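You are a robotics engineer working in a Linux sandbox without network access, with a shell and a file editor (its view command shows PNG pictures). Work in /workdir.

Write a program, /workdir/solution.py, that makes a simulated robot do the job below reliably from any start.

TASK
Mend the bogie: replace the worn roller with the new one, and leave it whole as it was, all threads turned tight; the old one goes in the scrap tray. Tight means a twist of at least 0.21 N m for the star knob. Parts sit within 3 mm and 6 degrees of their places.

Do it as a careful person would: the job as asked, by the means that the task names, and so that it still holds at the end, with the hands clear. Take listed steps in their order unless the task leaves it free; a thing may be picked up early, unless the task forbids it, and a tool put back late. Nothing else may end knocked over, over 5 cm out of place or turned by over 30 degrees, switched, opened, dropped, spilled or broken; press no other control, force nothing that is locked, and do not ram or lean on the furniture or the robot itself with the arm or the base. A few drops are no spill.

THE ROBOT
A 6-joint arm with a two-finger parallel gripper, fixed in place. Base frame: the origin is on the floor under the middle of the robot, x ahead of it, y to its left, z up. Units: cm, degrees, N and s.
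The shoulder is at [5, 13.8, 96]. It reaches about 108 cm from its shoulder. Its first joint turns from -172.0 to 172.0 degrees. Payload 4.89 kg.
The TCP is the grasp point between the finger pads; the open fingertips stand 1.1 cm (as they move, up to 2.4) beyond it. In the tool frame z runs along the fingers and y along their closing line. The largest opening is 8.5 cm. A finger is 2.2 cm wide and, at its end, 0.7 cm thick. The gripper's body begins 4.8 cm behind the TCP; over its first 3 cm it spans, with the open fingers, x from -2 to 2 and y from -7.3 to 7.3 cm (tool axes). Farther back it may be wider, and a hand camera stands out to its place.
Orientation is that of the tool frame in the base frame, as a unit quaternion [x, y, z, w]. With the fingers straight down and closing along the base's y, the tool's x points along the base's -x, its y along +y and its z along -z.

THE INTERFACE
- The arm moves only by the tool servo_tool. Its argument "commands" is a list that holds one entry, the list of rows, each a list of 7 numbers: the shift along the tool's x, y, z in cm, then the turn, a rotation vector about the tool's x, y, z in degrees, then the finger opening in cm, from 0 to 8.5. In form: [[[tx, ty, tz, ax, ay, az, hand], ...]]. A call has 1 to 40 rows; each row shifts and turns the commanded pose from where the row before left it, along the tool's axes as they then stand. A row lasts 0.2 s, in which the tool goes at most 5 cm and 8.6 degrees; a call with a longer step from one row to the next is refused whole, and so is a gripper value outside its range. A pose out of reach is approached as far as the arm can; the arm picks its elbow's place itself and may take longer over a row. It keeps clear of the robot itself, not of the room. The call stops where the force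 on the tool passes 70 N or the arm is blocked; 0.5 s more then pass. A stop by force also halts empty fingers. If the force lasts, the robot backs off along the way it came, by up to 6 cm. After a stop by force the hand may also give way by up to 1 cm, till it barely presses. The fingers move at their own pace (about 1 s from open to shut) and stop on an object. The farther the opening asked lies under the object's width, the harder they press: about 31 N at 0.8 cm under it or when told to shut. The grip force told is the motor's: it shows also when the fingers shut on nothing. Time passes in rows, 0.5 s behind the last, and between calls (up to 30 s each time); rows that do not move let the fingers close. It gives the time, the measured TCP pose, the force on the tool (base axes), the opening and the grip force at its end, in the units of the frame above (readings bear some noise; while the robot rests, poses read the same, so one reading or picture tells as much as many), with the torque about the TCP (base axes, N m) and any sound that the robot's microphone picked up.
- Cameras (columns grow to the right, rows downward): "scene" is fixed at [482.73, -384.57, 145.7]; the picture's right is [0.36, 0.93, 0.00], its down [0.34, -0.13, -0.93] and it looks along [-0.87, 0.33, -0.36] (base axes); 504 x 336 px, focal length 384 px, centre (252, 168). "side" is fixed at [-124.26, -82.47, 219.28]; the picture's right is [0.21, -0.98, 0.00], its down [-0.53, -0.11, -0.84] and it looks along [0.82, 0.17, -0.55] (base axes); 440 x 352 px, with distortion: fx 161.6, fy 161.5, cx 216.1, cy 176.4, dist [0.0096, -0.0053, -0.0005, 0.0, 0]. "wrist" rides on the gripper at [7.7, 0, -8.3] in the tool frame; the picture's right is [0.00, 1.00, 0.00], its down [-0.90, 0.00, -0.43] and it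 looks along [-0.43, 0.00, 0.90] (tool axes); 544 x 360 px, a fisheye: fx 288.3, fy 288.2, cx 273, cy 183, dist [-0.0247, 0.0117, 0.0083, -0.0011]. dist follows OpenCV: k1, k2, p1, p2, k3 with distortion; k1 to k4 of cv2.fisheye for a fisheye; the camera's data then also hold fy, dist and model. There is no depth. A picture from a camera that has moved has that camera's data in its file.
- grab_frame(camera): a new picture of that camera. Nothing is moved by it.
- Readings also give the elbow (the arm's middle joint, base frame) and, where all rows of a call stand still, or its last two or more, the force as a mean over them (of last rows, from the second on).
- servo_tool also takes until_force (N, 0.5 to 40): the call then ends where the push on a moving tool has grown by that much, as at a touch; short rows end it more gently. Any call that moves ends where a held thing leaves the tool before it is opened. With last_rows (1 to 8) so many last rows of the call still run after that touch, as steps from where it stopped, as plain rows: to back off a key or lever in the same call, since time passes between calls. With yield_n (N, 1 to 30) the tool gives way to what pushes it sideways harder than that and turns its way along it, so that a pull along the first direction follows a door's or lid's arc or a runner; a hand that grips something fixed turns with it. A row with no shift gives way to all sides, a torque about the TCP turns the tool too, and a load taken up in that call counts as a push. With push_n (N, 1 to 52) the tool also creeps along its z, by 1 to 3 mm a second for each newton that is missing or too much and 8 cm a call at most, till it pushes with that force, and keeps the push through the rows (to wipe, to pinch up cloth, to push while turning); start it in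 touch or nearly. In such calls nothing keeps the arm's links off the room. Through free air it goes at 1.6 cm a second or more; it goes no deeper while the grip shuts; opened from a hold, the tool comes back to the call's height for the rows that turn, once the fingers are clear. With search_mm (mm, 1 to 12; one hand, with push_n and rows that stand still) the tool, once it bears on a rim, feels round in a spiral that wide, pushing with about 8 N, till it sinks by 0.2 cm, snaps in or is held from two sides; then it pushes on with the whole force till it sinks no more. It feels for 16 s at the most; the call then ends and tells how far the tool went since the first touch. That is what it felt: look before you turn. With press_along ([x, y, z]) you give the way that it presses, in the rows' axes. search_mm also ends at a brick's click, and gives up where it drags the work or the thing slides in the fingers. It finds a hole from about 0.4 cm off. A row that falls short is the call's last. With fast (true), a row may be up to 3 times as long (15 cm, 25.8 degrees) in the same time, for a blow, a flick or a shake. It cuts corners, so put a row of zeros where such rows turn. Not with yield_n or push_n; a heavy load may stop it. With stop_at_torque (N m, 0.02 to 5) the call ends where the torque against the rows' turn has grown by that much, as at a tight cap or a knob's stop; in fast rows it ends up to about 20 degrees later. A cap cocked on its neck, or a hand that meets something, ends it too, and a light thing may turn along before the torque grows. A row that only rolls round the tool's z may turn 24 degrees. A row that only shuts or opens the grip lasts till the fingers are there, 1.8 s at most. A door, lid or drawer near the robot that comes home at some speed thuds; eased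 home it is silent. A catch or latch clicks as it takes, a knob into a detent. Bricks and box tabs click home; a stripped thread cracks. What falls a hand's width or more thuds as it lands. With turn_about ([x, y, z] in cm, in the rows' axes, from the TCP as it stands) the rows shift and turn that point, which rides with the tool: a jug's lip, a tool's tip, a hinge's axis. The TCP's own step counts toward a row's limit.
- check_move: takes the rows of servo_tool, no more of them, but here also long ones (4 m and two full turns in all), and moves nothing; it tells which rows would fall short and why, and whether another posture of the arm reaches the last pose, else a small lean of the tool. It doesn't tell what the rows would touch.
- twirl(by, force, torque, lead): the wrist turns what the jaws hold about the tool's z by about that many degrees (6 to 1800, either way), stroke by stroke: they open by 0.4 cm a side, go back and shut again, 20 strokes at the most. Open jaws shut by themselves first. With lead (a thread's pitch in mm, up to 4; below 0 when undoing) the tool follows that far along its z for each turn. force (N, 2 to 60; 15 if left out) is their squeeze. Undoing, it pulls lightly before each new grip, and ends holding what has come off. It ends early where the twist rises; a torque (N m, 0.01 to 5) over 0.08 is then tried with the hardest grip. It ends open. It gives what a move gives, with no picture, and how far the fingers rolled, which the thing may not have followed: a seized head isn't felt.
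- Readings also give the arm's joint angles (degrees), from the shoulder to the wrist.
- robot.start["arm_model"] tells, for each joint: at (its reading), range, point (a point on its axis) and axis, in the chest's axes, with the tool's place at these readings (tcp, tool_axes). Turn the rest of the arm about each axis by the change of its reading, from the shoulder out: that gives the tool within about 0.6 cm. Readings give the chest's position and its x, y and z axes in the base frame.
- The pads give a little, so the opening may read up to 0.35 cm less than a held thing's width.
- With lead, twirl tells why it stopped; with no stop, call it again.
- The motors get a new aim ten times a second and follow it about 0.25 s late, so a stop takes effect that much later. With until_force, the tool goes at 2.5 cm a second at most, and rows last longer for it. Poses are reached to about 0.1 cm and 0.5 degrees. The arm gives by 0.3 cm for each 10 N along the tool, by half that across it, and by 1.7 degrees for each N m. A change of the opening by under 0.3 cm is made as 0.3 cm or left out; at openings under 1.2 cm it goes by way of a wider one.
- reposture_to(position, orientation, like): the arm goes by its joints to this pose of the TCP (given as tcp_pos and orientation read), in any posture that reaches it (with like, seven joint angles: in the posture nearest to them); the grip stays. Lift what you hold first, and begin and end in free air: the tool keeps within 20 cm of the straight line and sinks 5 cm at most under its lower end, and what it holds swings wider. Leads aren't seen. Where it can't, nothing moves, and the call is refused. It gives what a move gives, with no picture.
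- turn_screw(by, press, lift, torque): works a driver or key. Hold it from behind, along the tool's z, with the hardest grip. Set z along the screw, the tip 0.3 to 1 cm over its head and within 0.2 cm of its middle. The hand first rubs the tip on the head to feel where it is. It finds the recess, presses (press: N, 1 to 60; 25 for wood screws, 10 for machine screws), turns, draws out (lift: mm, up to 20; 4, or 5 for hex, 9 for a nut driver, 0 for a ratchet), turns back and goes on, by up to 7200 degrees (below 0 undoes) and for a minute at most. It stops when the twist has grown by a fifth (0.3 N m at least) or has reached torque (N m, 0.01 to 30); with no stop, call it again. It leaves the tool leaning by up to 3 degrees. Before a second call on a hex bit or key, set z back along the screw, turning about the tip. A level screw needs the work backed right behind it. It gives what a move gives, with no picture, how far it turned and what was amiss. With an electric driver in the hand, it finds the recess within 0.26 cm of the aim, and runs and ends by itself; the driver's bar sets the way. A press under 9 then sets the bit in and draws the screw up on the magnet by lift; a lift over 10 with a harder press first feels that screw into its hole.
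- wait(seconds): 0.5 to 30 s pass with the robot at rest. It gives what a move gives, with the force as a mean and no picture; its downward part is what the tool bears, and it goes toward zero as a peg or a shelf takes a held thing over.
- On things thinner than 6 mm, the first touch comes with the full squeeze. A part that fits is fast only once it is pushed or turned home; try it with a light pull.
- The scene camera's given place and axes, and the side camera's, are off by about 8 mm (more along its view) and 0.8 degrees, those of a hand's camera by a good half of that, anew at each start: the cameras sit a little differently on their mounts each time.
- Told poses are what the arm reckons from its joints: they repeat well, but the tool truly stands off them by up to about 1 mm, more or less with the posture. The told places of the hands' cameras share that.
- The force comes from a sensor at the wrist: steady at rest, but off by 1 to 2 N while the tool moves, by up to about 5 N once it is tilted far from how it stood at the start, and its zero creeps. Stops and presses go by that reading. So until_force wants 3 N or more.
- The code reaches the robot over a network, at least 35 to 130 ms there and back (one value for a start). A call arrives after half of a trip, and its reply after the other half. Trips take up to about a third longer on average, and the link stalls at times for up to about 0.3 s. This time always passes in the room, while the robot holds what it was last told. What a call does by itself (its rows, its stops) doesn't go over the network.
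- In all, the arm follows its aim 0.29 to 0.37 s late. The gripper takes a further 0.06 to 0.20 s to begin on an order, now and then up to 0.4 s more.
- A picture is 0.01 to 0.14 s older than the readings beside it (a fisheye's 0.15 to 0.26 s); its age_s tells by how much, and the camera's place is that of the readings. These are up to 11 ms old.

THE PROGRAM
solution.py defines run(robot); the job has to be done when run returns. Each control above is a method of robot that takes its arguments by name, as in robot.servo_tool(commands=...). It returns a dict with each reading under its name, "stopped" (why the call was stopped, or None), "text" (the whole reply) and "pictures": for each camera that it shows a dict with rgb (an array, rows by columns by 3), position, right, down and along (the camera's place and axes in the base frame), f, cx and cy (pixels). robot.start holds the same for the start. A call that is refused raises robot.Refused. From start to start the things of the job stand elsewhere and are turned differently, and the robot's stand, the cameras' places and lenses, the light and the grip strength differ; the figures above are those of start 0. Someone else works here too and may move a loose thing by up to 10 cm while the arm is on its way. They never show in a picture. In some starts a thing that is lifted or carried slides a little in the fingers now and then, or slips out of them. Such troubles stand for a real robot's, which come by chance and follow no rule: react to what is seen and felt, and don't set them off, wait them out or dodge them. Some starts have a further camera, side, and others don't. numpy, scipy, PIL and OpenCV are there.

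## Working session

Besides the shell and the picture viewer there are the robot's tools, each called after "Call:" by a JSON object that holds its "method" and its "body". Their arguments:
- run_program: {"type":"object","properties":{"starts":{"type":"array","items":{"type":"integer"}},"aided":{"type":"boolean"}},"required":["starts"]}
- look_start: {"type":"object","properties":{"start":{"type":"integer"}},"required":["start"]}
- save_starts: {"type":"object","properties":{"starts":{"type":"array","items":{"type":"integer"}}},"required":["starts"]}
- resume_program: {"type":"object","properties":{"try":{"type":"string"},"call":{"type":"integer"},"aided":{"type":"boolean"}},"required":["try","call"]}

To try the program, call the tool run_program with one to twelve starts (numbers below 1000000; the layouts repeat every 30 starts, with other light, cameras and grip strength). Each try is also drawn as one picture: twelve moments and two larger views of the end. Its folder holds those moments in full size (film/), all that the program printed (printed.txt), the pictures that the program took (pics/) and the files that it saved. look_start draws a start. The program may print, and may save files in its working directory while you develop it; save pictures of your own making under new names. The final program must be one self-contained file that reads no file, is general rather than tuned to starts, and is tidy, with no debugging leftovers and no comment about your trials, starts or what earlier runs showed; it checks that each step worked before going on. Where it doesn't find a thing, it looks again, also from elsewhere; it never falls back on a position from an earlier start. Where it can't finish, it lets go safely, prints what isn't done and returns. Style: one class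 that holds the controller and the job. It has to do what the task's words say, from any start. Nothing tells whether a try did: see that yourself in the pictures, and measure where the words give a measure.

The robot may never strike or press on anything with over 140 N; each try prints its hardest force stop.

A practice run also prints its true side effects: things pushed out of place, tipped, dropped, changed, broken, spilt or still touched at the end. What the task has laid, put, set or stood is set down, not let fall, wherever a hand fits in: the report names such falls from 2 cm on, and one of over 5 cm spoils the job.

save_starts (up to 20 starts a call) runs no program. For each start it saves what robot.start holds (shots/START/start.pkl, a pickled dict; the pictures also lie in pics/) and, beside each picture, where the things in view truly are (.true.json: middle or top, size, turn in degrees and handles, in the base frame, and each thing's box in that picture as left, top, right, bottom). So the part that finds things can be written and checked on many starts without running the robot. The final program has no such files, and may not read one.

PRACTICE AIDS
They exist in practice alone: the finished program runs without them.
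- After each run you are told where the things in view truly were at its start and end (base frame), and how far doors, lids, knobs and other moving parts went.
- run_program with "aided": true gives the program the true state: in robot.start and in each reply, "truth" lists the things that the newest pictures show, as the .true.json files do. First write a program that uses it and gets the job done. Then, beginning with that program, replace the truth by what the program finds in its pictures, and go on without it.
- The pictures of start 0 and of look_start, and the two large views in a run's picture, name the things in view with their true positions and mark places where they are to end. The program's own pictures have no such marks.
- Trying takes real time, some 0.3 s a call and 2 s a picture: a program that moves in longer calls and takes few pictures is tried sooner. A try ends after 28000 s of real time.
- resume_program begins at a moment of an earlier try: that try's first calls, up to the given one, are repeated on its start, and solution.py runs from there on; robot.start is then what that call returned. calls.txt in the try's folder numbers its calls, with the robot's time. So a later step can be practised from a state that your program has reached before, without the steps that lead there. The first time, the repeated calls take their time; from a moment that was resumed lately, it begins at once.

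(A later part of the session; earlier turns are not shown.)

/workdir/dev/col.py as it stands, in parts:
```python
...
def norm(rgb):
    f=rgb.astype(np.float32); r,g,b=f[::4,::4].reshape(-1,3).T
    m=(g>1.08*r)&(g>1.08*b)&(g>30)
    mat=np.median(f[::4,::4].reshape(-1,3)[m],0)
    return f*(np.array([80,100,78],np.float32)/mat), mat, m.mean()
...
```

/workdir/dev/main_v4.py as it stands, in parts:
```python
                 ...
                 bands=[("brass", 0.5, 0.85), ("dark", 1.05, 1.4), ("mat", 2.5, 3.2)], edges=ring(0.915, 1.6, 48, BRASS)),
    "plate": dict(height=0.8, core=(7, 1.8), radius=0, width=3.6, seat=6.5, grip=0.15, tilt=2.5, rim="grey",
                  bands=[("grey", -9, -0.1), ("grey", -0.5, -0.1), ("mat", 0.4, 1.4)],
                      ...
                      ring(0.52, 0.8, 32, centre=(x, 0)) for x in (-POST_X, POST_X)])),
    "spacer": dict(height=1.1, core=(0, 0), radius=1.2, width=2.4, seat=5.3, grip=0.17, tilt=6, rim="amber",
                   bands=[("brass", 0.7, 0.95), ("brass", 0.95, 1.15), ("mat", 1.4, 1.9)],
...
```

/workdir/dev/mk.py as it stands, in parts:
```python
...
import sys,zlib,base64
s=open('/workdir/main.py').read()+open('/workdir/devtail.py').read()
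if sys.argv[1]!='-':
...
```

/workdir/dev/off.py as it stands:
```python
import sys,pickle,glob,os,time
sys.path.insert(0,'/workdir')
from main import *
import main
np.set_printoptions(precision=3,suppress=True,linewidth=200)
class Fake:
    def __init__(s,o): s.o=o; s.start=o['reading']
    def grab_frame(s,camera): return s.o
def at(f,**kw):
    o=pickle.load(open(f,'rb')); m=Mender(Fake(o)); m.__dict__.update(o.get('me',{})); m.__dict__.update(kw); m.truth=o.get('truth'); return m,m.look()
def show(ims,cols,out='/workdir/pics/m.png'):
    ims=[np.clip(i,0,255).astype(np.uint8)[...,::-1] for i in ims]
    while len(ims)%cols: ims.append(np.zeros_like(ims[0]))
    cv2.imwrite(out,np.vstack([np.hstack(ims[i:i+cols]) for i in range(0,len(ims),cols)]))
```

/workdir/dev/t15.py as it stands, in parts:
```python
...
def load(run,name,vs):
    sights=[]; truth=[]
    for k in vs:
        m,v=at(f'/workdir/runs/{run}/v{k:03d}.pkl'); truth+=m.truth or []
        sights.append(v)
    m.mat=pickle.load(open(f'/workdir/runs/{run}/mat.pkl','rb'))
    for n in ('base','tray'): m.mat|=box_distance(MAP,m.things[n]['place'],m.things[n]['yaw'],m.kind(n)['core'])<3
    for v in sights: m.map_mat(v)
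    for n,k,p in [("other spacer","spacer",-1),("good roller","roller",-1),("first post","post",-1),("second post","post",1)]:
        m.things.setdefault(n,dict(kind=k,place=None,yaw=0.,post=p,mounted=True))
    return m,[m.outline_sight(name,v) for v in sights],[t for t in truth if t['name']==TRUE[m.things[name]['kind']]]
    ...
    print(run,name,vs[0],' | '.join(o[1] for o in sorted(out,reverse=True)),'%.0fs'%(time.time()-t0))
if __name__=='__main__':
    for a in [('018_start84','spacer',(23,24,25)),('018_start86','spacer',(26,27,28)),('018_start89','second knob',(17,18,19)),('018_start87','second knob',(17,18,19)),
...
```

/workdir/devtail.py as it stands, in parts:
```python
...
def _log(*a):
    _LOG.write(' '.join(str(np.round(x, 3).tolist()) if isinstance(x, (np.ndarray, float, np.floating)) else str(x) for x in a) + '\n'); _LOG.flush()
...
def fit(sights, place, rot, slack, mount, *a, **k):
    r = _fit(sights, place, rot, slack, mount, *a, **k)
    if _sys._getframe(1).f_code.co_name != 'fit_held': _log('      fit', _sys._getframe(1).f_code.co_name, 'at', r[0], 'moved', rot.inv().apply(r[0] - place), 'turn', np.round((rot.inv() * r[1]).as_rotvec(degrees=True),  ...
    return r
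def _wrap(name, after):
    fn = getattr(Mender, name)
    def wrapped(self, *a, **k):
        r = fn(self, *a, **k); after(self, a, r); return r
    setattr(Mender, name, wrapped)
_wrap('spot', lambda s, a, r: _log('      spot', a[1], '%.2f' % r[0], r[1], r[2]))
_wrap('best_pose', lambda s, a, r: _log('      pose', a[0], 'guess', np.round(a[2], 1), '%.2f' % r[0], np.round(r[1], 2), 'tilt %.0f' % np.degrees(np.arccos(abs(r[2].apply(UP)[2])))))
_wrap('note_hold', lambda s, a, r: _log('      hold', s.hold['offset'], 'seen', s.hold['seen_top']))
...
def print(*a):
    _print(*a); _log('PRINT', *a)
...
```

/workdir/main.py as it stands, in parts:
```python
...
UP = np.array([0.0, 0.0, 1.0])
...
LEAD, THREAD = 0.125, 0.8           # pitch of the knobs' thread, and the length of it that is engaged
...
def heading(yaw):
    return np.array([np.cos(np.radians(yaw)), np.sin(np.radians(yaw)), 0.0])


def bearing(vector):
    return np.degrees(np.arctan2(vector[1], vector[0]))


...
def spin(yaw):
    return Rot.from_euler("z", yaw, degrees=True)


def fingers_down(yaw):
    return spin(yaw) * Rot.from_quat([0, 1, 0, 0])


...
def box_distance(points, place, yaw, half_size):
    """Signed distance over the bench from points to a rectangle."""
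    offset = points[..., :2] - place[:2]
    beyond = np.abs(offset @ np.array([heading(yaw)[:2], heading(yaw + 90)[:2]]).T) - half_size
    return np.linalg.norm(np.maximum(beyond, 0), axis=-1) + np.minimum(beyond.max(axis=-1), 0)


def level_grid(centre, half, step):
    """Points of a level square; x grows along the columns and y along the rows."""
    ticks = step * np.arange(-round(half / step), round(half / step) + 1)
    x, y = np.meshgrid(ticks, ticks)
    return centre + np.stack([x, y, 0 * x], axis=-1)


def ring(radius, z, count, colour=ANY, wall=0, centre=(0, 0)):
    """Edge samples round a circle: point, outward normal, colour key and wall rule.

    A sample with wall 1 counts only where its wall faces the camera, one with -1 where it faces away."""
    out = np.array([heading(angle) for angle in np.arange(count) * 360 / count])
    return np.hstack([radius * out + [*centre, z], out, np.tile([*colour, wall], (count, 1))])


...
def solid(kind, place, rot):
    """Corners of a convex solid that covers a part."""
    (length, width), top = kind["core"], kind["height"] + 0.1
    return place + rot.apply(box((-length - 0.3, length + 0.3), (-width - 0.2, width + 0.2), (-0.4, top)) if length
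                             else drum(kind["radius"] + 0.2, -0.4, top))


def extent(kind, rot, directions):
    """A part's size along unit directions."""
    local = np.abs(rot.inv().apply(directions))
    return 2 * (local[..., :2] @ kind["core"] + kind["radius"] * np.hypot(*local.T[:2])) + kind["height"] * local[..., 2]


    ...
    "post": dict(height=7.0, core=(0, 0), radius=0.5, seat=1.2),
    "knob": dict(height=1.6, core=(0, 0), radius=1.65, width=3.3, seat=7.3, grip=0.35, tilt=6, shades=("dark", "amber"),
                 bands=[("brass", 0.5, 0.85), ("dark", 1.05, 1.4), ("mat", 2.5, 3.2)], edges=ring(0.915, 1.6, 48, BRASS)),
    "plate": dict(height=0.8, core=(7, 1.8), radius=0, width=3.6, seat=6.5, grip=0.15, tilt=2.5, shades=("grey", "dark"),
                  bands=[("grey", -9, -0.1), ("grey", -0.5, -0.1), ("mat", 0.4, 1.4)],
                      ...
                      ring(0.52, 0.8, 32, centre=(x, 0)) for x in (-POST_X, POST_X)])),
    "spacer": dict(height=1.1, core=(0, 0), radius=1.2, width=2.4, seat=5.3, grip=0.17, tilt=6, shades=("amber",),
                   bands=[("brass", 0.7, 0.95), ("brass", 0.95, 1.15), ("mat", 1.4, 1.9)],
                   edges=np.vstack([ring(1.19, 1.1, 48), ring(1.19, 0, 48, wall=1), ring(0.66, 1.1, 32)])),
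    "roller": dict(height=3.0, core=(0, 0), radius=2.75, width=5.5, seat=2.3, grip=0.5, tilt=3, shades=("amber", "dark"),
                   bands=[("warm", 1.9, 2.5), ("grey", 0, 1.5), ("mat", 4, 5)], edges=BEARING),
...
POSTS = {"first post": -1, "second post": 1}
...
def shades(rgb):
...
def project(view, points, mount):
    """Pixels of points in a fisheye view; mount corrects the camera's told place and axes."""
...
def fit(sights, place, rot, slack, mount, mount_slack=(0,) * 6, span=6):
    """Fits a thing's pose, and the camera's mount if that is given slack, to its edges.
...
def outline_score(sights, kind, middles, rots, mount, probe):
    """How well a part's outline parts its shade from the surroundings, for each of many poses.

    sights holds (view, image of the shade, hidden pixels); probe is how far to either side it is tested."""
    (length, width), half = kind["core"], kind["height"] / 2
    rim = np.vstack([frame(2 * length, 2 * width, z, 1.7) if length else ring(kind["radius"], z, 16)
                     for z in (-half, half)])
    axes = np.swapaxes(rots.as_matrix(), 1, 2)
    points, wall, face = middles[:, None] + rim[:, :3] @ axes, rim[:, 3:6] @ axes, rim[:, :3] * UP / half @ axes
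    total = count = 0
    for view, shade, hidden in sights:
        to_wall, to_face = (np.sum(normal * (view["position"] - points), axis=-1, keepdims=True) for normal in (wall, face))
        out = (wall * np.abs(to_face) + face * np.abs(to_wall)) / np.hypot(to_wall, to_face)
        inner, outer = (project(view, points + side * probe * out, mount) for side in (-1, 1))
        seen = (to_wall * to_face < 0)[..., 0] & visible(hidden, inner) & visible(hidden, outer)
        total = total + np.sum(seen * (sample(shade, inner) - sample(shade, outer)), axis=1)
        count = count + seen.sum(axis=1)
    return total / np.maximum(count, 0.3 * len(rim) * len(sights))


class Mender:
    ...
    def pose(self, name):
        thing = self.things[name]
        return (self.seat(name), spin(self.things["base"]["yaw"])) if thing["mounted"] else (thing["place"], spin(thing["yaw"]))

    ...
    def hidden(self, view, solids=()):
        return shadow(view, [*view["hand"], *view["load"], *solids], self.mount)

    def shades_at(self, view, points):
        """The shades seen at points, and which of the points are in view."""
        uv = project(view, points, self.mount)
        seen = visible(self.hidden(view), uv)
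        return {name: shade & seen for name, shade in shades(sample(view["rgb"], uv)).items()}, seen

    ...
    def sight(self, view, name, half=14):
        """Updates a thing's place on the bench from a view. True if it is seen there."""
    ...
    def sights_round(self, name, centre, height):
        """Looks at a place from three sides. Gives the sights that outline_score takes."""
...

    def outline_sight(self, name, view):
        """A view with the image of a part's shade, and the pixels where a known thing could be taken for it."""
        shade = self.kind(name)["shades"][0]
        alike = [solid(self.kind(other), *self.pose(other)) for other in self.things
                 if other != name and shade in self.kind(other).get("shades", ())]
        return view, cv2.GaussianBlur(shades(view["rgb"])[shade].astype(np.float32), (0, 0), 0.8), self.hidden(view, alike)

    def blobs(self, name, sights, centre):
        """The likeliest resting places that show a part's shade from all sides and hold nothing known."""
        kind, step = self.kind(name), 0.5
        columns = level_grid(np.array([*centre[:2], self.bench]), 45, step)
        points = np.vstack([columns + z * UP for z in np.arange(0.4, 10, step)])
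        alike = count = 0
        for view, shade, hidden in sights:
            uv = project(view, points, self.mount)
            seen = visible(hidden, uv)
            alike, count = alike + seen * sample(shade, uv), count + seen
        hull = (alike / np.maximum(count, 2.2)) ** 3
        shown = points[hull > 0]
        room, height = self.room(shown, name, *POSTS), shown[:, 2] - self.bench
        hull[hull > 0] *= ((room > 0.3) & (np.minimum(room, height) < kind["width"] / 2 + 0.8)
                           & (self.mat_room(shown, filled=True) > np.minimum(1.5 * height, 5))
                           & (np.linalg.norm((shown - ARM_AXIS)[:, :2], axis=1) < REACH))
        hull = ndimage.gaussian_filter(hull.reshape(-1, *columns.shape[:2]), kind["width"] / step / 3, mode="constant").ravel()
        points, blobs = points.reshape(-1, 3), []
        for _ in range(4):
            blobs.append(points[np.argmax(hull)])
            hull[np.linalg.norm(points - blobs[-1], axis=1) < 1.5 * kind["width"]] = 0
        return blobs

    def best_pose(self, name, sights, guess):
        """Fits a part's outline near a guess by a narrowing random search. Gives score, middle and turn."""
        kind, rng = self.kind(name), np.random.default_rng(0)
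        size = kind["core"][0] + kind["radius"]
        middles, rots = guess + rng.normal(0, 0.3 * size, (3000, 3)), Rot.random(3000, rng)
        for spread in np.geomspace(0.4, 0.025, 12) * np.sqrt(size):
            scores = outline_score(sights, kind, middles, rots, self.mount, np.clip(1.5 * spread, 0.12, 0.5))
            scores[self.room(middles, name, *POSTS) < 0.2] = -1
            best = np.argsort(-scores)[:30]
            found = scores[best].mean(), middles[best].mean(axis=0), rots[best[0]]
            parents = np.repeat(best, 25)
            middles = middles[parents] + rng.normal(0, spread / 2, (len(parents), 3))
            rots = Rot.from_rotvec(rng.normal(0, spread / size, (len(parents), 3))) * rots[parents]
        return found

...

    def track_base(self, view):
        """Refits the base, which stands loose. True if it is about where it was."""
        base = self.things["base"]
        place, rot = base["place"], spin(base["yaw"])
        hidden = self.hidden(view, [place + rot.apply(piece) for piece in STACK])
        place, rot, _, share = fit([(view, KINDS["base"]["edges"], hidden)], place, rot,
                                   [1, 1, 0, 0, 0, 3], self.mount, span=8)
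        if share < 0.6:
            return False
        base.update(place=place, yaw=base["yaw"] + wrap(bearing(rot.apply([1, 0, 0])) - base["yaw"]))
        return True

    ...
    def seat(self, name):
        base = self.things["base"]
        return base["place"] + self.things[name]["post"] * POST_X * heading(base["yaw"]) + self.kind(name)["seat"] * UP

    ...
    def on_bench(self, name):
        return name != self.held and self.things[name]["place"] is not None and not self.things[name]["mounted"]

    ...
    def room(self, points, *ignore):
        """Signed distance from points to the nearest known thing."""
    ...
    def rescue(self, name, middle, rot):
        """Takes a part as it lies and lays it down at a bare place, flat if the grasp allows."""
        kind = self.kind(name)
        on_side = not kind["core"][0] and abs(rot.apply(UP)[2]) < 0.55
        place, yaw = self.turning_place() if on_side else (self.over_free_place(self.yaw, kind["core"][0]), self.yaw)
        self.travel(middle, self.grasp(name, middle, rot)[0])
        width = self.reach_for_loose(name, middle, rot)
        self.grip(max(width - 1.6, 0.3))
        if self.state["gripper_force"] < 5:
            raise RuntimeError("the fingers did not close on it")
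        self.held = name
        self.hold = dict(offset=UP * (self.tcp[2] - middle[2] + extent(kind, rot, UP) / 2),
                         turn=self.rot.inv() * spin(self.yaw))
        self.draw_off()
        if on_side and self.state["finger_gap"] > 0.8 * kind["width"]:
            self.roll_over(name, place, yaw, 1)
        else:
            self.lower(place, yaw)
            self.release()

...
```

View /workdir/pics/m.png

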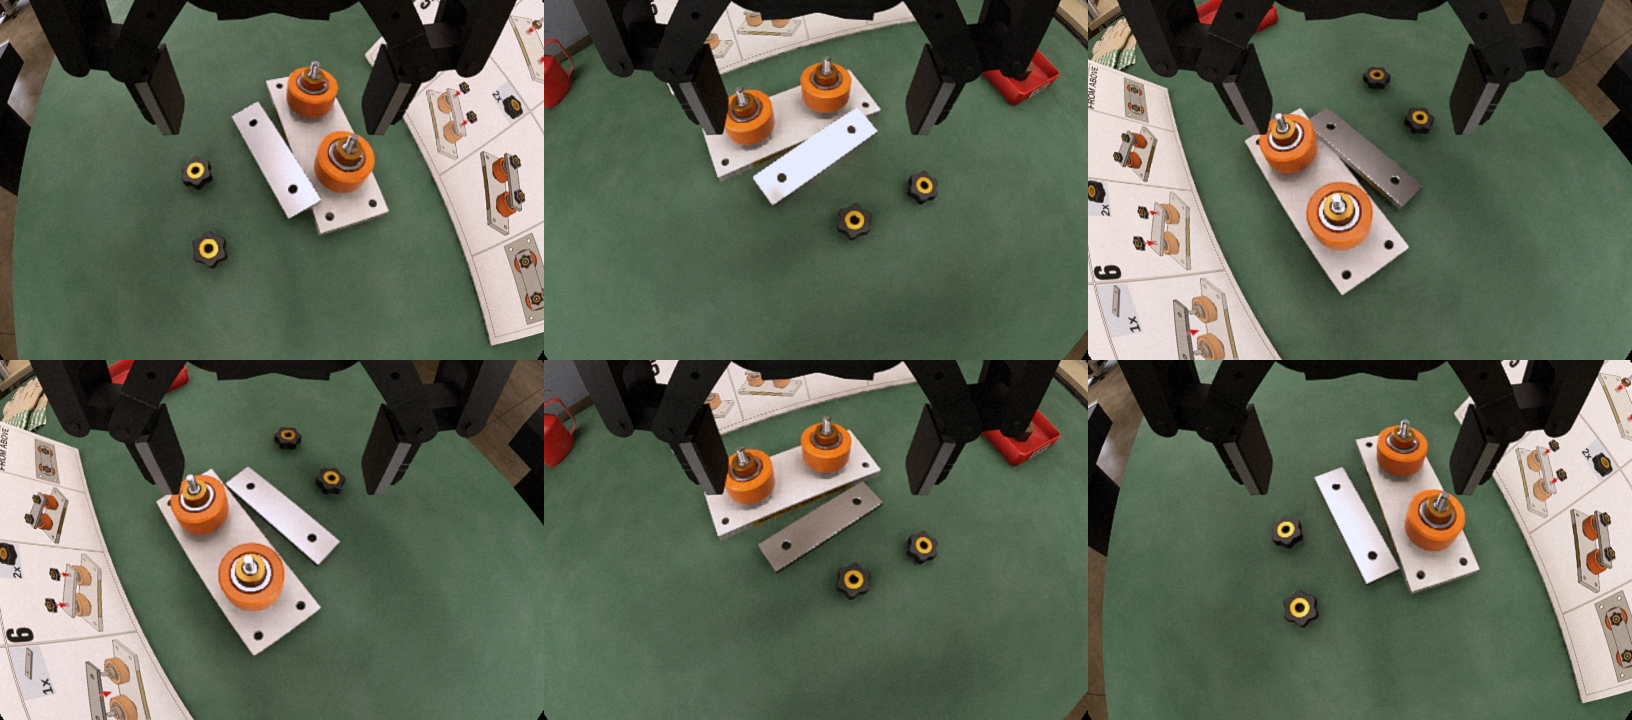

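```bash
cd /workdir; cat > dev/t17.py <<'E'
# search on collected triplets: t17.py glob
from off import *
def load(f):
    s=pickle.load(open(f,'rb')); d=os.path.dirname(f); vs=[]
    for k in range(s['k']-2,s['k']+1):
        m,v=at(f'{d}/v{k:03d}.pkl'); vs.append(v)
    m.mat=s['mat']
    return m,s,[m.outline_sight(s['name'],v) for v in vs]
def tilt(r): return np.degrees(np.arccos(min(1,abs(r.apply(UP)[2]))))
def edgefit(m,name,sights,middle,rot,hid=True):
    kind=m.kind(name)
    if rot.apply(UP)[2]<0: rot=rot*Rot.from_euler('x',180,degrees=True)
    es=[(v,kind['edges'],h if hid else m.hidden(v)) for v,_,h in sights]
    out=[]
    top=middle+rot.apply(kind['height']/2*UP)
    for r in (rot,spin(bearing(rot.apply([1,0,0])))):
        for dz in (0,-0.35):
            p,q=top+dz*UP-r.apply(kind['height']*UP),r
            for span in (5,2): p,q,_,sh=fit(es,p,q,[0.5,0.5,0.5,15,15,3*bool(kind['core'][0])],m.mount,span=span)
            out.append((sh,p+q.apply(kind['height']/2*UP),q))
    return max(out,key=lambda o:o[0])
if __name__=='__main__':
  for f in sorted(glob.glob('/workdir/runs/'+sys.argv[1]+'/s[0-9]*.pkl')):
    m,s,sights=load(f); name=s['name']; t=s['truth']; t0=time.time(); out=[]
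    for g in m.blobs(name,sights,s['centre']):
        sc,mid,rot=m.best_pose(name,sights,g)
        sh,mid2,rot2=edgefit(m,name,sights,mid,rot)
        if t and np.linalg.norm(mid-t['centre'])<1.5: out.append((sc,'%.2f z%.1f t%.0f > %.2f e%s t%.0f'%(sc,(mid-t['centre'])[2],tilt(rot),sh,np.round(mid2-t['centre'],1).tolist(),tilt(rot2))))
        else: out.append((sc,'%.2f>%.2f X'%(sc,sh)))
    k=m.kind(name); seat=m.seat(name)+k['height']/2*UP
    sh,mid2,rot2=edgefit(m,name,sights,seat,spin(m.things['base']['yaw']),False)
    print(f[-16:-4],name[-6:],s['height'],t and 't%d z%.1f'%(t['tilt'],t['centre'][2]-m.bench),'|',' | '.join(o[1] for o in sorted(out,reverse=True)[:3]),'| seat %.2f %.1f'%(sh,np.linalg.norm(mid2-seat)),'ON' if t and np.linalg.norm((seat-t['centre'])[:2])<.5 else '','%.0fs'%(time.time()-t0))
E
cd dev; python3 t17.py '021_*'
```

```text
start90/s018 d knob 18 t0 z0.8 | 0.45 z0.5 t32 > 1.00 e[-0.0, -0.0, 0.0] t1 | 0.23>0.00 X | 0.23>0.45 X | seat 0.33 0.8  4s
start90/s022 d knob 18 t0 z0.8 | 0.48>0.57 X | 0.45 z0.2 t31 > 1.00 e[-0.0, 0.0, 0.0] t1 | 0.23>0.56 X | seat 0.35 1.1  5s
start90/s026 d knob 18 t0 z0.8 | 0.50 z0.4 t32 > 1.00 e[-0.0, -0.0, 0.0] t1 | 0.30>0.56 X | 0.22>0.48 X | seat 0.29 0.7  4s
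start90/s030 d knob 18 t0 z0.8 | 0.47 z0.3 t33 > 1.00 e[0.0, -0.0, 0.1] t1 | 0.45>0.58 X | 0.24>0.58 X | seat 0.32 1.3  5s
start90/s041 plate 18 t0 z6.9 | 0.62 z0.2 t5 > 0.71 e[-0.0, -0.1, 0.0] t0 | 0.61 z0.3 t4 > 0.71 e[-0.0, -0.1, 0.0] t0 | 0.44>0.36 X | seat 0.71 0.1 ON 6s
start90/s050 spacer 18 t0 z5.8 | 0.41>0.74 X | 0.33>0.60 X | 0.31>0.51 X | seat 0.57 0.1 ON 5s
start90/s066 spacer 18 t0 z0.5 | 0.62 z0.4 t23 > 0.90 e[-0.0, -0.0, 0.0] t0 | 0.44>0.77 X | 0.38>0.59 X | seat 0.54 0.2  5s
start90/s069 spacer 18 t0 z0.5 | 0.69 z0.3 t3 > 0.91 e[-0.0, -0.0, 0.0] t1 | 0.31>0.66 X | 0.29>0.61 X | seat 0.51 0.6  6s
start90/s079 plate 18 t180 z0.4 | 0.47 z0.3 t9 > 0.71 e[-0.0, -0.0, 0.0] t2 | 0.46 z0.3 t6 > 0.71 e[-0.0, -0.0, 0.0] t2 | 0.45 z0.4 t10 > 0.71 e[-0.0, -0.0, 0.0] t2 | seat 0.38 0.9  6s
start90/s082 plate 18 t180 z0.4 | 0.58 z0.3 t2 > 0.59 e[-0.0, 0.0, -0.0] t4 | 0.58 z0.3 t1 > 0.59 e[-0.0, 0.0, -0.0] t4 | 0.58 z0.3 t1 > 0.59 e[-0.0, 0.0, -0.0] t4 | seat 0.32 0.9  6s
start90/s086 plate 18 t180 z0.4 | 0.69 z0.3 t5 > 0.61 e[-0.0, -0.1, 0.0] t2 | 0.69 z0.3 t3 > 0.61 e[-0.0, -0.1, 0.0] t2 | 0.63 z0.3 t1 > 0.61 e[-0.0, -0.1, 0.0] t2 | seat 0.35 0.7  6s
start90/s096 d knob 18 t90 z-72.4 | 0.34>0.16 X | 0.25>0.32 X | 0.24>0.32 X | seat 0.31 0.6  3s
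start91/s025 roller 18 t0 z3.7 | 0.64 z0.0 t10 > 0.91 e[0.1, -0.1, 0.0] t1 | 0.21>0.36 X | 0.17>0.00 X | seat 0.90 0.1 ON 3s
start91/s033 roller 18 t0 z1.4 | 0.65 z0.1 t13 > 1.00 e[0.1, -0.0, 0.1] t0 | 0.27>0.23 X | 0.16>0.00 X | seat 0.18 2.3  3s
start91/s036 roller 18 t0 z1.4 | 0.63 z0.1 t8 > 1.00 e[0.1, -0.1, 0.1] t1 | 0.18>0.21 X | 0.16>0.28 X | seat 0.20 0.5  4s
start91/s042 roller 18 t0 z2.6 | 0.66 z0.1 t11 > 1.00 e[0.1, 0.0, 0.1] t0 | 0.19>0.45 X | 0.17>0.00 X | seat 0.19 0.8  3s
start91/s046 roller 18 t0 z1.4 | 0.64 z0.1 t10 > 1.00 e[0.1, -0.1, 0.1] t1 | 0.19>0.23 X | 0.16>0.00 X | seat 0.25 0.5  4s
start91/s056 spacer 18 t90 z2.3 | 0.71 z0.1 t84 > 0.59 e[0.1, -0.1, -0.0] t88 | 0.40>0.43 X | 0.25>0.77 X | seat 0.55 0.2  5s
start91/s059 spacer 18 t90 z2.3 | 0.69 z0.1 t18 > 0.46 e[-0.2, -0.1, 0.1] t32 | 0.20>0.77 X | 0.17>0.39 X | seat 0.57 1.1  5s
start91/s063 spacer 18 t90 z1.1 | 0.74 z0.2 t86 > 0.70 e[0.1, -0.1, 0.0] t87 | 0.33>0.54 X | 0.33>0.53 X | seat 0.55 0.9  5s
start91/s067 spacer 18 t0 z0.4 | 0.70 z0.3 t6 > 0.94 e[0.1, 0.0, 0.1] t1 | 0.38>0.59 X | 0.14>0.13 X | seat 0.00 0.0  4s
start91/s077 plate 18 t13 z1.0 | 0.41 z0.2 t15 > 0.82 e[0.0, -0.0, 0.1] t14 | 0.41 z0.3 t15 > 0.82 e[0.0, -0.0, 0.1] t14 | 0.41 z0.3 t16 > 0.81 e[0.0, -0.0, 0.1] t14 | seat 0.30 0.6  7s
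start91/s080 plate 18 t13 z1.0 | 0.39 z0.4 t24 > 0.90 e[0.1, -0.0, 0.1] t16 | 0.37 z0.3 t20 > 0.90 e[0.1, -0.0, 0.1] t16 | 0.29>0.30 X | seat 0.38 0.9  7s
start91/s084 plate 18 t0 z0.3 | 0.55 z0.4 t0 > 0.66 e[0.1, -0.0, 0.1] t1 | 0.55 z0.4 t2 > 0.66 e[0.1, -0.0, 0.1] t1 | 0.36>0.36 X | seat 0.36 0.4  6s
```

```bash
cd /workdir/dev; cat > t18.py <<'E'
# crops of triplets with shade and hidden overlays: t18.py run/sNNN ...
from t17 import *
ims=[]
for a in sys.argv[1:]:
    a,*c=a.split(':')
    m,s,sights=load('/workdir/runs/'+a+'.pkl'); c=np.array(eval(c[0])) if c else np.array(s['truth']['centre'])
    for raw in (1,0):
      for v,sh,h in sights:
        u=project(v,c,m.mount); im=v['rgb'].copy()
        if not raw:
            im=im*0.5+sh[...,None]*np.array([120,120,0]); im[h>0]=im[h>0]*0.6+[0,0,90]
        ims.append(cv2.resize(cv2.getRectSubPix(np.float32(im),(90,90),tuple(map(float,u))),None,fx=3,fy=3,interpolation=cv2.INTER_CUBIC))
show(ims,6)
E
python3 t18.py 021_start91/s056 021_start91/s059 021_start91/s063 021_start90/s050 021_start90/s018
```

```text
(no output)
```

View /workdir/pics/m.png

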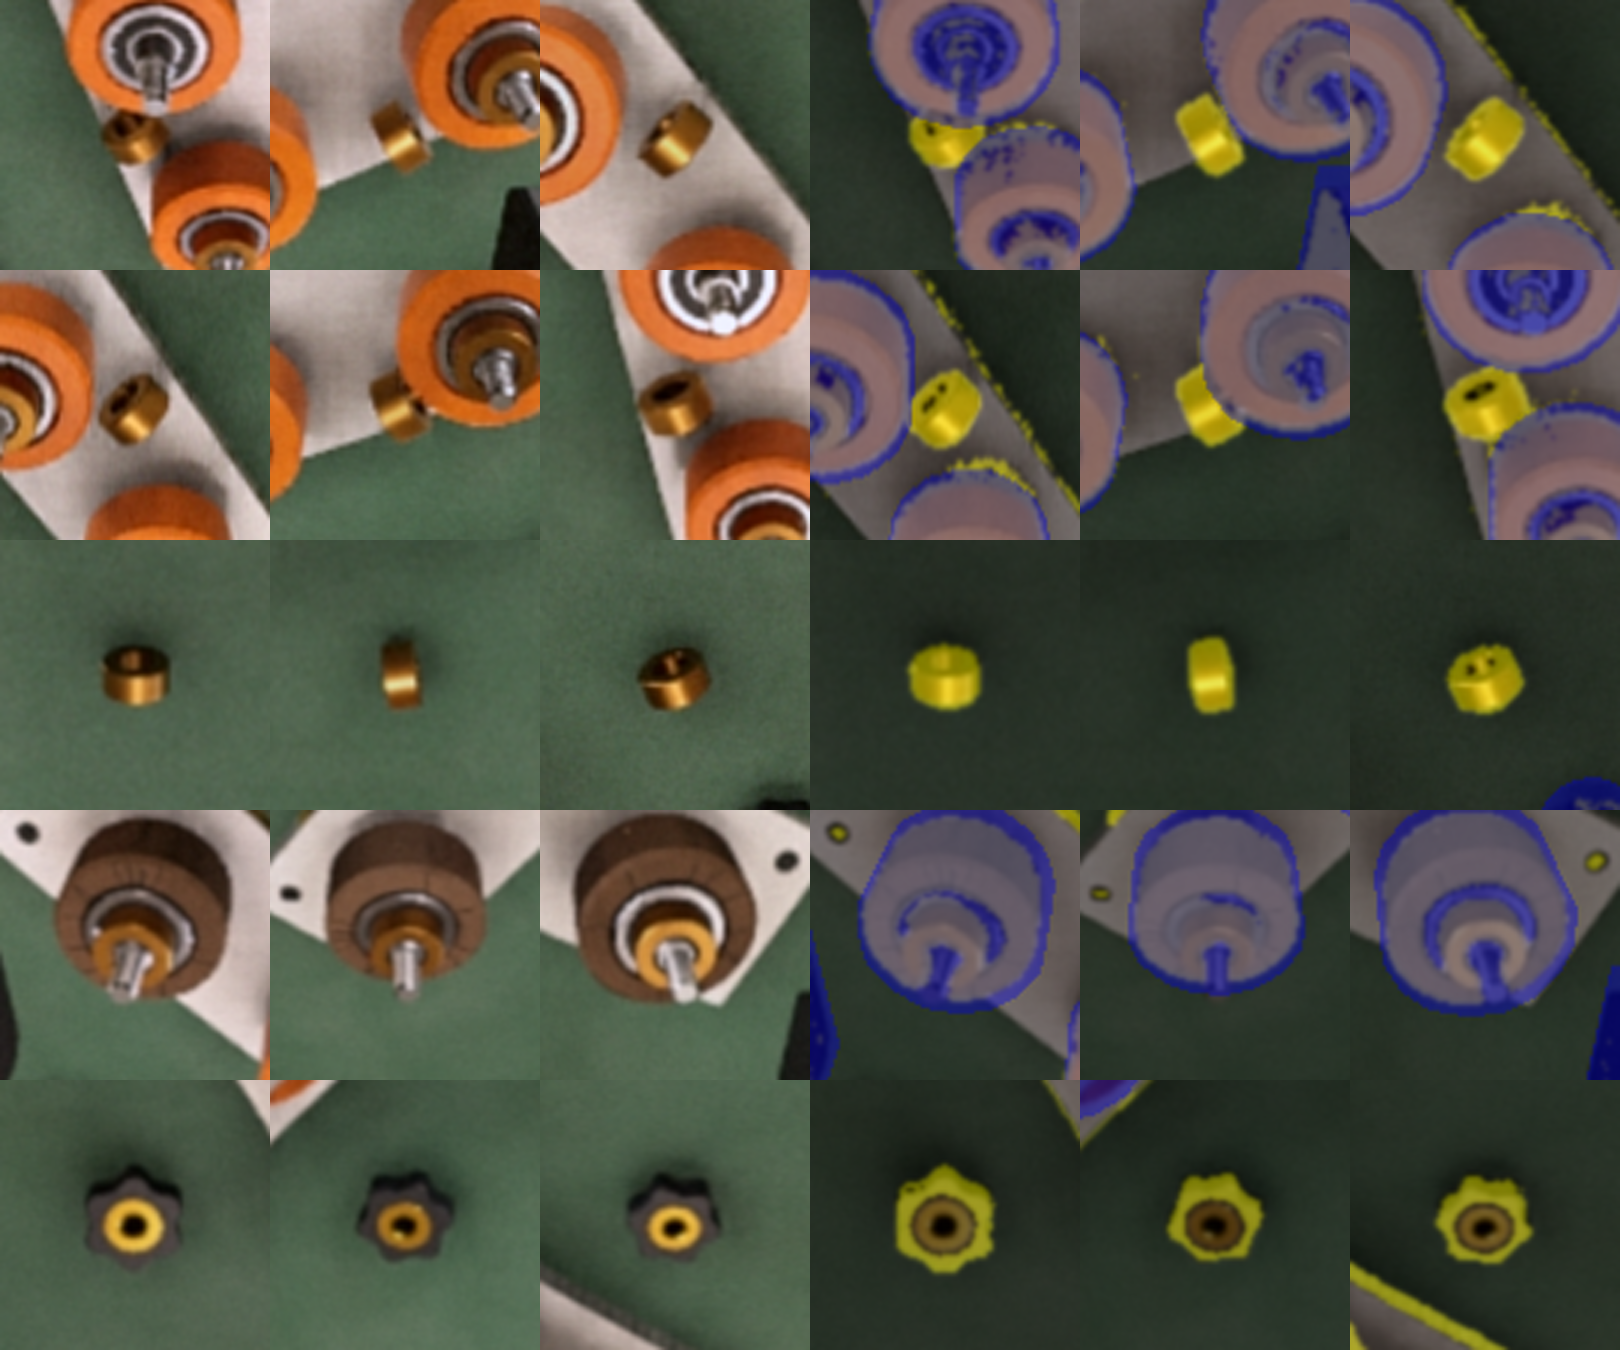

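```bash
cd /workdir; python3 - <<'E'
s=open('main.py').read()
s=s.replace('''else ring(kind["radius"], z, 16)
                     for z in (-half, half)])''','''else ring(kind.get("outline", kind["radius"]), z, 16)
                     for z in (-half, half)])''')
s=s.replace('tilt=6, shades=("dark", "amber"),','tilt=6, shades=("dark", "amber"), outline=1.4,')
s=s.replace("np.clip(1.5 * spread, 0.12, 0.5)","np.clip(1.5 * spread, 0.18, 0.5)")
open('main.py','w').write(s)
s=open('dev/t17.py').read()
s=s.replace("if __name__","""def like(m,name,sights,mid,rot):
    k=m.kind(name); pts=level_grid(np.zeros(3),8,0.2).reshape(-1,3); d=box_distance(pts,np.zeros(3),0,k['core']); out=[]
    for c,a,b in k['bands'][:2]:
        p=mid+rot.apply(pts[(d>=a)&(d<=b)]+k['height']/2*UP)[None]; A=N=0
        for v,_,_ in sights:
            sh,seen=m.shades_at(v,p); A+=sh[c].sum(); N+=seen.sum()
        out.append(A/max(N,1))
    return np.sqrt(np.prod(out))
def osc(m,name,sights,mid,rot): return outline_score(sights,m.kind(name),mid[None],Rot.concatenate([rot]),m.mount,0.3)[0]
if __name__""")
s=s.replace("""'%.2f z%.1f t%.0f > %.2f e%s t%.0f'%(sc,(mid-t['centre'])[2],tilt(rot),sh,np.round(mid2-t['centre'],1).tolist(),tilt(rot2))""","""'%.2f t%.0f > o%.2f s%.2f l%.2f e%.1f t%.0f'%(sc,tilt(rot),osc(m,name,sights,mid2,rot2),sh,like(m,name,sights,mid2,rot2),np.linalg.norm(mid2-t['centre']),tilt(rot2))""")
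s=s.replace("""'%.2f>%.2f X'%(sc,sh)""","""'X%.2f t%.0f o%.2f s%.2f l%.2f'%(sc,tilt(rot),osc(m,name,sights,mid2,rot2),sh,like(m,name,sights,mid2,rot2))""")
s=s.replace("""'| seat %.2f %.1f'%(sh,np.linalg.norm(mid2-seat))""","""'| seat s%.2f l%.2f'%(sh,like(m,name,sights,mid2,rot2))""")
s=s.replace("""' | '.join(o[1] for o in sorted(out,reverse=True)[:3])""","""' | '.join([o[1] for o in sorted(out,reverse=True) if o[1][0]!='X'][:1]+[o[1] for o in sorted(out,reverse=True) if o[1][0]=='X'][:1])""").replace("f[-16:-4]","f[-11:-4]").replace(",'%.0fs'%(time.time()-t0)","")
open('dev/t17.py','w').write(s)
E
cd dev; python3 t17.py '021_*'
```

```text
90/s018 d knob 18 t0 z0.8 | 0.80 t17 > o0.60 s1.00 l0.95 e0.0 t1 | X0.32 t38 o0.42 s0.00 l0.00 | seat s0.33 l0.22 
90/s022 d knob 18 t0 z0.8 | 0.80 t10 > o0.61 s1.00 l0.95 e0.0 t1 | X0.74 t50 o0.14 s0.73 l0.30 | seat s0.35 l0.26 
90/s026 d knob 18 t0 z0.8 | 0.80 t21 > o0.59 s1.00 l0.95 e0.1 t1 | X0.35 t71 o-0.01 s0.59 l0.20 | seat s0.29 l0.23 
90/s030 d knob 18 t0 z0.8 | 0.80 t22 > o0.62 s1.00 l0.96 e0.1 t1 | X0.69 t50 o0.26 s0.71 l0.17 | seat s0.32 l0.32 
90/s041 plate 18 t0 z6.9 | 0.76 t5 > o0.80 s0.71 l1.00 e0.1 t0 | X0.53 t8 o0.52 s0.36 l0.84 | seat s0.71 l1.00 ON
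90/s050 spacer 18 t0 z5.8 | X0.52 t74 o0.42 s0.73 l0.28 | seat s0.57 l0.91 ON
90/s066 spacer 18 t0 z0.5 | 0.82 t21 > o0.93 s0.90 l1.00 e0.1 t0 | X0.50 t42 o-0.35 s0.64 l0.00 | seat s0.54 l0.18 
90/s069 spacer 18 t0 z0.5 | 0.87 t9 > o0.95 s0.91 l1.00 e0.0 t1 | X0.39 t61 o0.40 s0.66 l0.29 | seat s0.51 l0.41 
90/s079 plate 18 t180 z0.4 | 0.60 t6 > o0.65 s0.71 l0.96 e0.1 t2 | X0.40 t86 o0.01 s0.30 l0.63 | seat s0.38 l0.33 
90/s082 plate 18 t180 z0.4 | 0.72 t2 > o0.76 s0.59 l1.00 e0.0 t4 | X0.48 t83 o0.43 s0.59 l0.76 | seat s0.32 l0.34 
90/s086 plate 18 t180 z0.4 | 0.85 t5 > o0.93 s0.61 l1.00 e0.1 t2 | X0.47 t82 o0.41 s0.65 l0.74 | seat s0.35 l0.36 
90/s096 d knob 18 t90 z-72.4 | X0.41 t36 o0.02 s0.21 l0.00 | seat s0.31 l0.24 
91/s025 roller 18 t0 z3.7 | 0.82 t11 > o0.93 s0.91 l0.97 e0.1 t1 | X0.29 t37 o0.10 s0.39 l0.95 | seat s0.90 l0.97 ON
91/s033 roller 18 t0 z1.4 | 0.83 t13 > o0.97 s1.00 l0.97 e0.1 t0 | X0.36 t83 o0.19 s0.28 l0.25 | seat s0.18 l0.33 
91/s036 roller 18 t0 z1.4 | 0.82 t9 > o0.97 s1.00 l0.97 e0.1 t1 | X0.25 t27 o0.06 s0.20 l0.38 | seat s0.20 l0.37 
91/s042 roller 18 t0 z2.6 | 0.81 t11 > o0.86 s1.00 l0.99 e0.1 t0 | X0.26 t37 o0.10 s0.44 l0.00 | seat s0.19 l0.47 
91/s046 roller 18 t0 z1.4 | 0.83 t9 > o0.97 s1.00 l0.97 e0.1 t1 | X0.26 t27 o0.02 s0.21 l0.48 | seat s0.25 l0.17 
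91/s056 spacer 18 t90 z2.3 | 0.89 t86 > o0.95 s0.59 l0.52 e0.2 t89 | X0.46 t88 o-0.03 s0.43 l0.48 | seat s0.55 l0.17 
91/s059 spacer 18 t90 z2.3 | 0.85 t16 > o0.90 s0.48 l0.69 e0.2 t29 | X0.29 t31 o-0.33 s0.77 l0.00 | seat s0.57 l0.06 
91/s063 spacer 18 t90 z1.1 | 0.91 t86 > o0.96 s0.69 l0.58 e0.1 t88 | X0.47 t50 o0.38 s0.53 l0.53 | seat s0.55 l0.08 
91/s067 spacer 18 t0 z0.4 | 0.88 t5 > o0.96 s0.94 l1.00 e0.2 t1 | X0.49 t61 o0.17 s0.60 l0.64 | seat s0.00 l0.00 
91/s077 plate 18 t13 z1.0 | 0.53 t16 > o0.63 s0.81 l0.97 e0.1 t14 | X0.30 t75 o0.15 s0.27 l0.55 | seat s0.30 l0.30 
91/s080 plate 18 t13 z1.0 | 0.50 t22 > o0.56 s0.89 l0.99 e0.1 t16 | X0.37 t65 o0.27 s0.32 l0.76 | seat s0.38 l0.30 
91/s084 plate 18 t0 z0.3 | 0.70 t0 > o0.78 s0.66 l1.00 e0.2 t1 | X0.44 t85 o0.43 s0.37 l0.70 | seat s0.36 l0.27 
```

```bash
cd /workdir; python3 - <<'E'
s=open('main.py').read()
s=s.replace('shades=("dark", "amber"), outline=1.4','rim="dark", outline=1.4').replace('shades=("grey", "dark")','rim="grey"').replace('shades=("amber",)','rim="amber"').replace('shades=("amber", "dark")','rim="amber"')
a=s.index('    def outline_sight'); b=s.index('    def blobs')
s=s[:a]+'''    def outline_sight(self, name, view):
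        """A view, its image of a part's rim shade, and its pixels where a known thing could pass for the part."""
        rim = self.kind(name)["rim"]
        alike = [solid(self.kind(other), *self.pose(other)) for other in self.things if other != name
                 and (self.kind(other).get("rim") == rim or self.on_bench(other) and self.kind(other)["radius"])]
        return view, cv2.GaussianBlur(shades(view["rgb"])[rim].astype(np.float32), (0, 0), 0.8), self.hidden(view, alike)

'''+s[b:]
a=s.index('    def best_pose'); b=s.index('    def track_base')
s=s[:a]+'''    def fit_face(self, name, views, middle, rot):
        """Fits a part that shows a face to the sky. Gives how well it fits, its middle and its turn."""
        kind, fits = self.kind(name), []
        half = kind["height"] / 2 * UP
        rot = rot if rot.apply(UP)[2] > 0 else rot * fingers_down(0)
        sights = [(view, kind["edges"], self.hidden(view)) for view in views]
        for start in (rot, spin(bearing(rot.apply([1, 0, 0])))):
            for sink in (0, 0.35):
                place, turn = middle + rot.apply(half) - sink * UP - start.apply(2 * half), start
                for span in (5, 2):
                    place, turn, _, share = fit(sights, place, turn, [0.5, 0.5, 0.5, 15, 15, 3 * bool(kind["core"][0])],
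                                                self.mount, span=span)
                fits.append((share, place + turn.apply(half), turn))
        share, middle, rot = max(fits, key=lambda found: found[0])
        face, likeness = level_grid(half, 8, 0.2).reshape(-1, 3), 1.0
        distance = box_distance(face, np.zeros(3), 0, kind["core"])
        for colour, inner, outer in kind["bands"][:2]:
            band = middle + rot.apply(face[(distance >= inner) & (distance <= outer)])[None]
            found = [self.shades_at(view, band) for view in views]
            likeness *= sum(shade[colour].sum() for shade, _ in found) / (sum(seen.sum() for _, seen in found) + 1)
        return np.sqrt(share * np.sqrt(likeness)), middle, rot

    def fit_outline(self, name, sights, guess, on_side):
        """Fits a part's outline near a guess by a narrowing random search. Gives score, middle and turn."""
        kind, rng = self.kind(name), np.random.default_rng(0)
        size = kind["core"][0] + kind["radius"]
        middles, rots = guess + rng.normal(0, 0.3 * size, (3000, 3)), Rot.random(3000, rng)
        for spread in np.geomspace(0.4, 0.025, 12) * np.sqrt(size):
            scores = outline_score(sights, kind, middles, rots, self.mount, np.clip(1.5 * spread, 0.18, 0.5))
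            scores[(self.room(middles, name, *POSTS) < 0.2) | (lies_on_side(rots) != on_side)] = -1
            best = np.argsort(-scores)[:30]
            score, middle, rot = scores[best].mean(), middles[best[0]], rots[best[0]]
            parents = np.repeat(best, 20)
            middles = middles[parents] + rng.normal(0, spread / 2, (len(parents), 3))
            rots = Rot.from_rotvec(rng.normal(0, spread / size, (len(parents), 3))) * rots[parents]
        if on_side:
            return 0.72 * score, middle, rot
        quality, middle, rot = self.fit_face(name, [sight[0] for sight in sights], middle, rot)
        return quality * score, middle, rot

    def best_pose(self, name, sights, guesses):
        """The likeliest pose of a part, on its post or near one of the guesses. Gives score, middle and turn."""
        seat = self.seat(name) + (self.kind(name)["height"] / 2 + THREAD * (self.things[name]["kind"] == "knob")) * UP
        quality, middle, rot = self.fit_face(name, [sight[0] for sight in sights], seat, spin(self.things["base"]["yaw"]))
        if quality > 0.62 and np.linalg.norm((middle - seat)[:2]) < 0.5:
            return quality, middle, rot
        return max((self.fit_outline(name, sights, guess, on_side) for guess in guesses for on_side in (False, True)),
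                   key=lambda found: found[0])

    def search(self, name):
        """Looks for a part wherever and however it lies. Gives its middle and its turn, or None."""
        last = self.things[name]["place"]
        stations = [(last, 18), (last, 34)] + [(62 * heading(turn), 34) for turn in (45, 75, 105)]
        for centre, height in stations + [(self.seat(name), 18)]:
            sights = self.sights_round(name, centre, height)
            score, middle, rot = self.best_pose(name, sights, self.blobs(name, sights, centre))
            if score > 0.3 and (height > 18 or np.linalg.norm((middle - centre)[:2]) > 6):
                score, middle, rot = self.best_pose(name, self.sights_round(name, middle, 18), [middle])
            if score > 0.44:
                return middle, rot
        return None

'''+s[b:]
s=s.replace('''def extent(kind, rot, directions):''','''def lies_on_side(rot):
    return np.abs(rot.apply(UP)[..., 2]) < 0.55


def extent(kind, rot, directions):''')
s=s.replace('''on_side = not kind["core"][0] and abs(rot.apply(UP)[2]) < 0.55''','''on_side = not kind["core"][0] and lies_on_side(rot)''')
open('main.py','w').write(s)
s=open('devtail.py').read()
s=s.replace("""_wrap('best_pose', lambda s, a, r: _log('      pose', a[0], 'guess', np.round(a[2], 1), '%.2f'""","""_wrap('best_pose', lambda s, a, r: _log('      pose', a[0], '%.2f'""").replace("if _sys._getframe(1).f_code.co_name != 'fit_held':","if _sys._getframe(1).f_code.co_name not in ('fit_held', 'fit_face'):")
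open('devtail.py','w').write(s)
E
cat > dev/t19.py <<'E'
# verdicts on collected triplets: t19.py glob
from t17 import *
def one(f):
    m,s,sights=load(f); name=s['name']; t=s['truth']; t0=time.time(); out=[]
    gs=m.blobs(name,sights,s['centre'])
    for g in gs:
        for side in (False,True):
            sc,mid,rot=m.fit_outline(name,sights,g,side)
            if t and np.linalg.norm(mid-t['centre'])<1.5: out.append((sc,'%.2f e%.1f t%.0f'%(sc,np.linalg.norm(mid-t['centre']),tilt(rot))))
            else: out.append((sc,'X%.2f t%.0f %s'%(sc,tilt(rot),np.round(mid,0).tolist() if sc>.36 else '')))
    k=m.kind(name); seat=m.seat(name)+(k['height']/2+THREAD*('knob' in name))*UP
    q,mid,rot=m.fit_face(name,[x[0] for x in sights],seat,spin(m.things['base']['yaw']))
    out=sorted(out,reverse=True)
    return ' '.join(map(str,[f.split('start')[1][:-4],name[-6:],s['height'],t and 't%d z%.1f'%(t['tilt'],t['centre'][2]-m.bench),'|',' | '.join([o[1] for o in out if o[1][0]!='X'][:2]+[o[1] for o in out if o[1][0]=='X'][:1]),'| seat %.2f'%q,'ON' if t and np.linalg.norm((seat-t['centre'])[:2])<.5 else '','%.0fs'%(time.time()-t0)]))
if __name__=='__main__':
    from multiprocessing import Pool
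    for r in Pool(2).imap(one,sorted(f for a in sys.argv[1:] for f in glob.glob('/workdir/runs/'+(a if '/' in a else a+'/s[0-9]*')+'.pkl'))): print(r)
E
cd dev; OMP_NUM_THREADS=1 python3 t19.py '021_*'
```

```text
90/s018 d knob 18 t0 z0.8 | 0.78 e0.0 t1 | 0.45 e0.5 t85 | X0.18 t68  | seat 0.25  6s
90/s022 d knob 18 t0 z0.8 | 0.77 e0.0 t1 | 0.44 e0.3 t57 | X0.27 t57  | seat 0.00  6s
90/s026 d knob 18 t0 z0.8 | 0.78 e0.1 t1 | 0.45 e0.3 t57 | X0.22 t64  | seat 0.22  6s
90/s030 d knob 18 t0 z0.8 | 0.78 e0.1 t1 | 0.43 e0.3 t57 | X0.21 t57  | seat 0.11  6s
90/s041 plate 18 t0 z6.9 | 0.64 e0.1 t0 | 0.64 e0.1 t0 | X0.37 t68 [38.0, 64.0, 77.0] | seat 0.84 ON 8s
90/s050 spacer 18 t0 z5.8 | X0.37 t74 [34.0, 61.0, 75.0] | seat 0.72 ON 7s
90/s066 spacer 18 t0 z0.5 | 0.78 e0.1 t0 | 0.47 e0.4 t57 | X0.36 t79 [34.0, 62.0, 76.0] | seat 0.31  7s
90/s069 spacer 18 t0 z0.5 | 0.83 e0.0 t1 | 0.47 e0.3 t57 | X0.28 t62  | seat 0.45  7s
90/s079 plate 18 t180 z0.4 | 0.49 e0.1 t2 | 0.49 e0.1 t2 | X0.34 t67  | seat 0.36  8s
90/s082 plate 18 t180 z0.4 | 0.55 e0.0 t4 | 0.55 e0.0 t4 | X0.35 t85  | seat 0.33  9s
90/s086 plate 18 t180 z0.4 | 0.66 e0.1 t2 | 0.66 e0.1 t2 | X0.41 t59 [32.0, 74.0, 76.0] | seat 0.36  9s
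90/s096 d knob 18 t90 z-72.4 | X0.28 t69  | seat 0.28  6s
91/s025 roller 18 t0 z3.7 | 0.77 e0.1 t1 | 0.44 e0.3 t67 | X0.19 t25  | seat 0.93 ON 5s
91/s033 roller 18 t0 z1.4 | 0.81 e0.1 t0 | 0.48 e0.3 t58 | X0.26 t83  | seat 0.25  5s
91/s036 roller 18 t0 z1.4 | 0.81 e0.1 t1 | 0.45 e0.3 t57 | X0.24 t76  | seat 0.27  6s
91/s042 roller 18 t0 z2.6 | 0.80 e0.1 t0 | 0.40 e0.3 t57 | X0.11 t57  | seat 0.29  5s
91/s046 roller 18 t0 z1.4 | 0.82 e0.1 t1 | 0.47 e0.3 t59 | X0.23 t62  | seat 0.21  5s
91/s056 spacer 18 t90 z2.3 | 0.64 e0.2 t86 | 0.49 e0.3 t80 | X0.33 t88  | seat 0.30  6s
91/s059 spacer 18 t90 z2.3 | 0.61 e0.2 t89 | 0.45 e0.3 t32 | X0.15 t57  | seat 0.18  6s
91/s063 spacer 18 t90 z1.1 | 0.65 e0.2 t87 | 0.41 e0.1 t33 | X0.32 t72  | seat 0.21  7s
91/s067 spacer 18 t0 z0.4 | 0.85 e0.2 t1 | 0.47 e0.4 t57 | X0.36 t62  | seat 0.00  5s
91/s077 plate 18 t13 z1.0 | 0.47 e0.1 t14 | 0.47 e0.1 t14 | X0.37 t80 [22.0, 57.0, 78.0] | seat 0.30  8s
91/s080 plate 18 t13 z1.0 | 0.47 e0.1 t16 | 0.47 e0.1 t16 | X0.26 t57  | seat 0.34  9s
91/s084 plate 18 t0 z0.3 | 0.57 e0.2 t1 | 0.56 e0.2 t1 | X0.33 t57  | seat 0.31  9s
```

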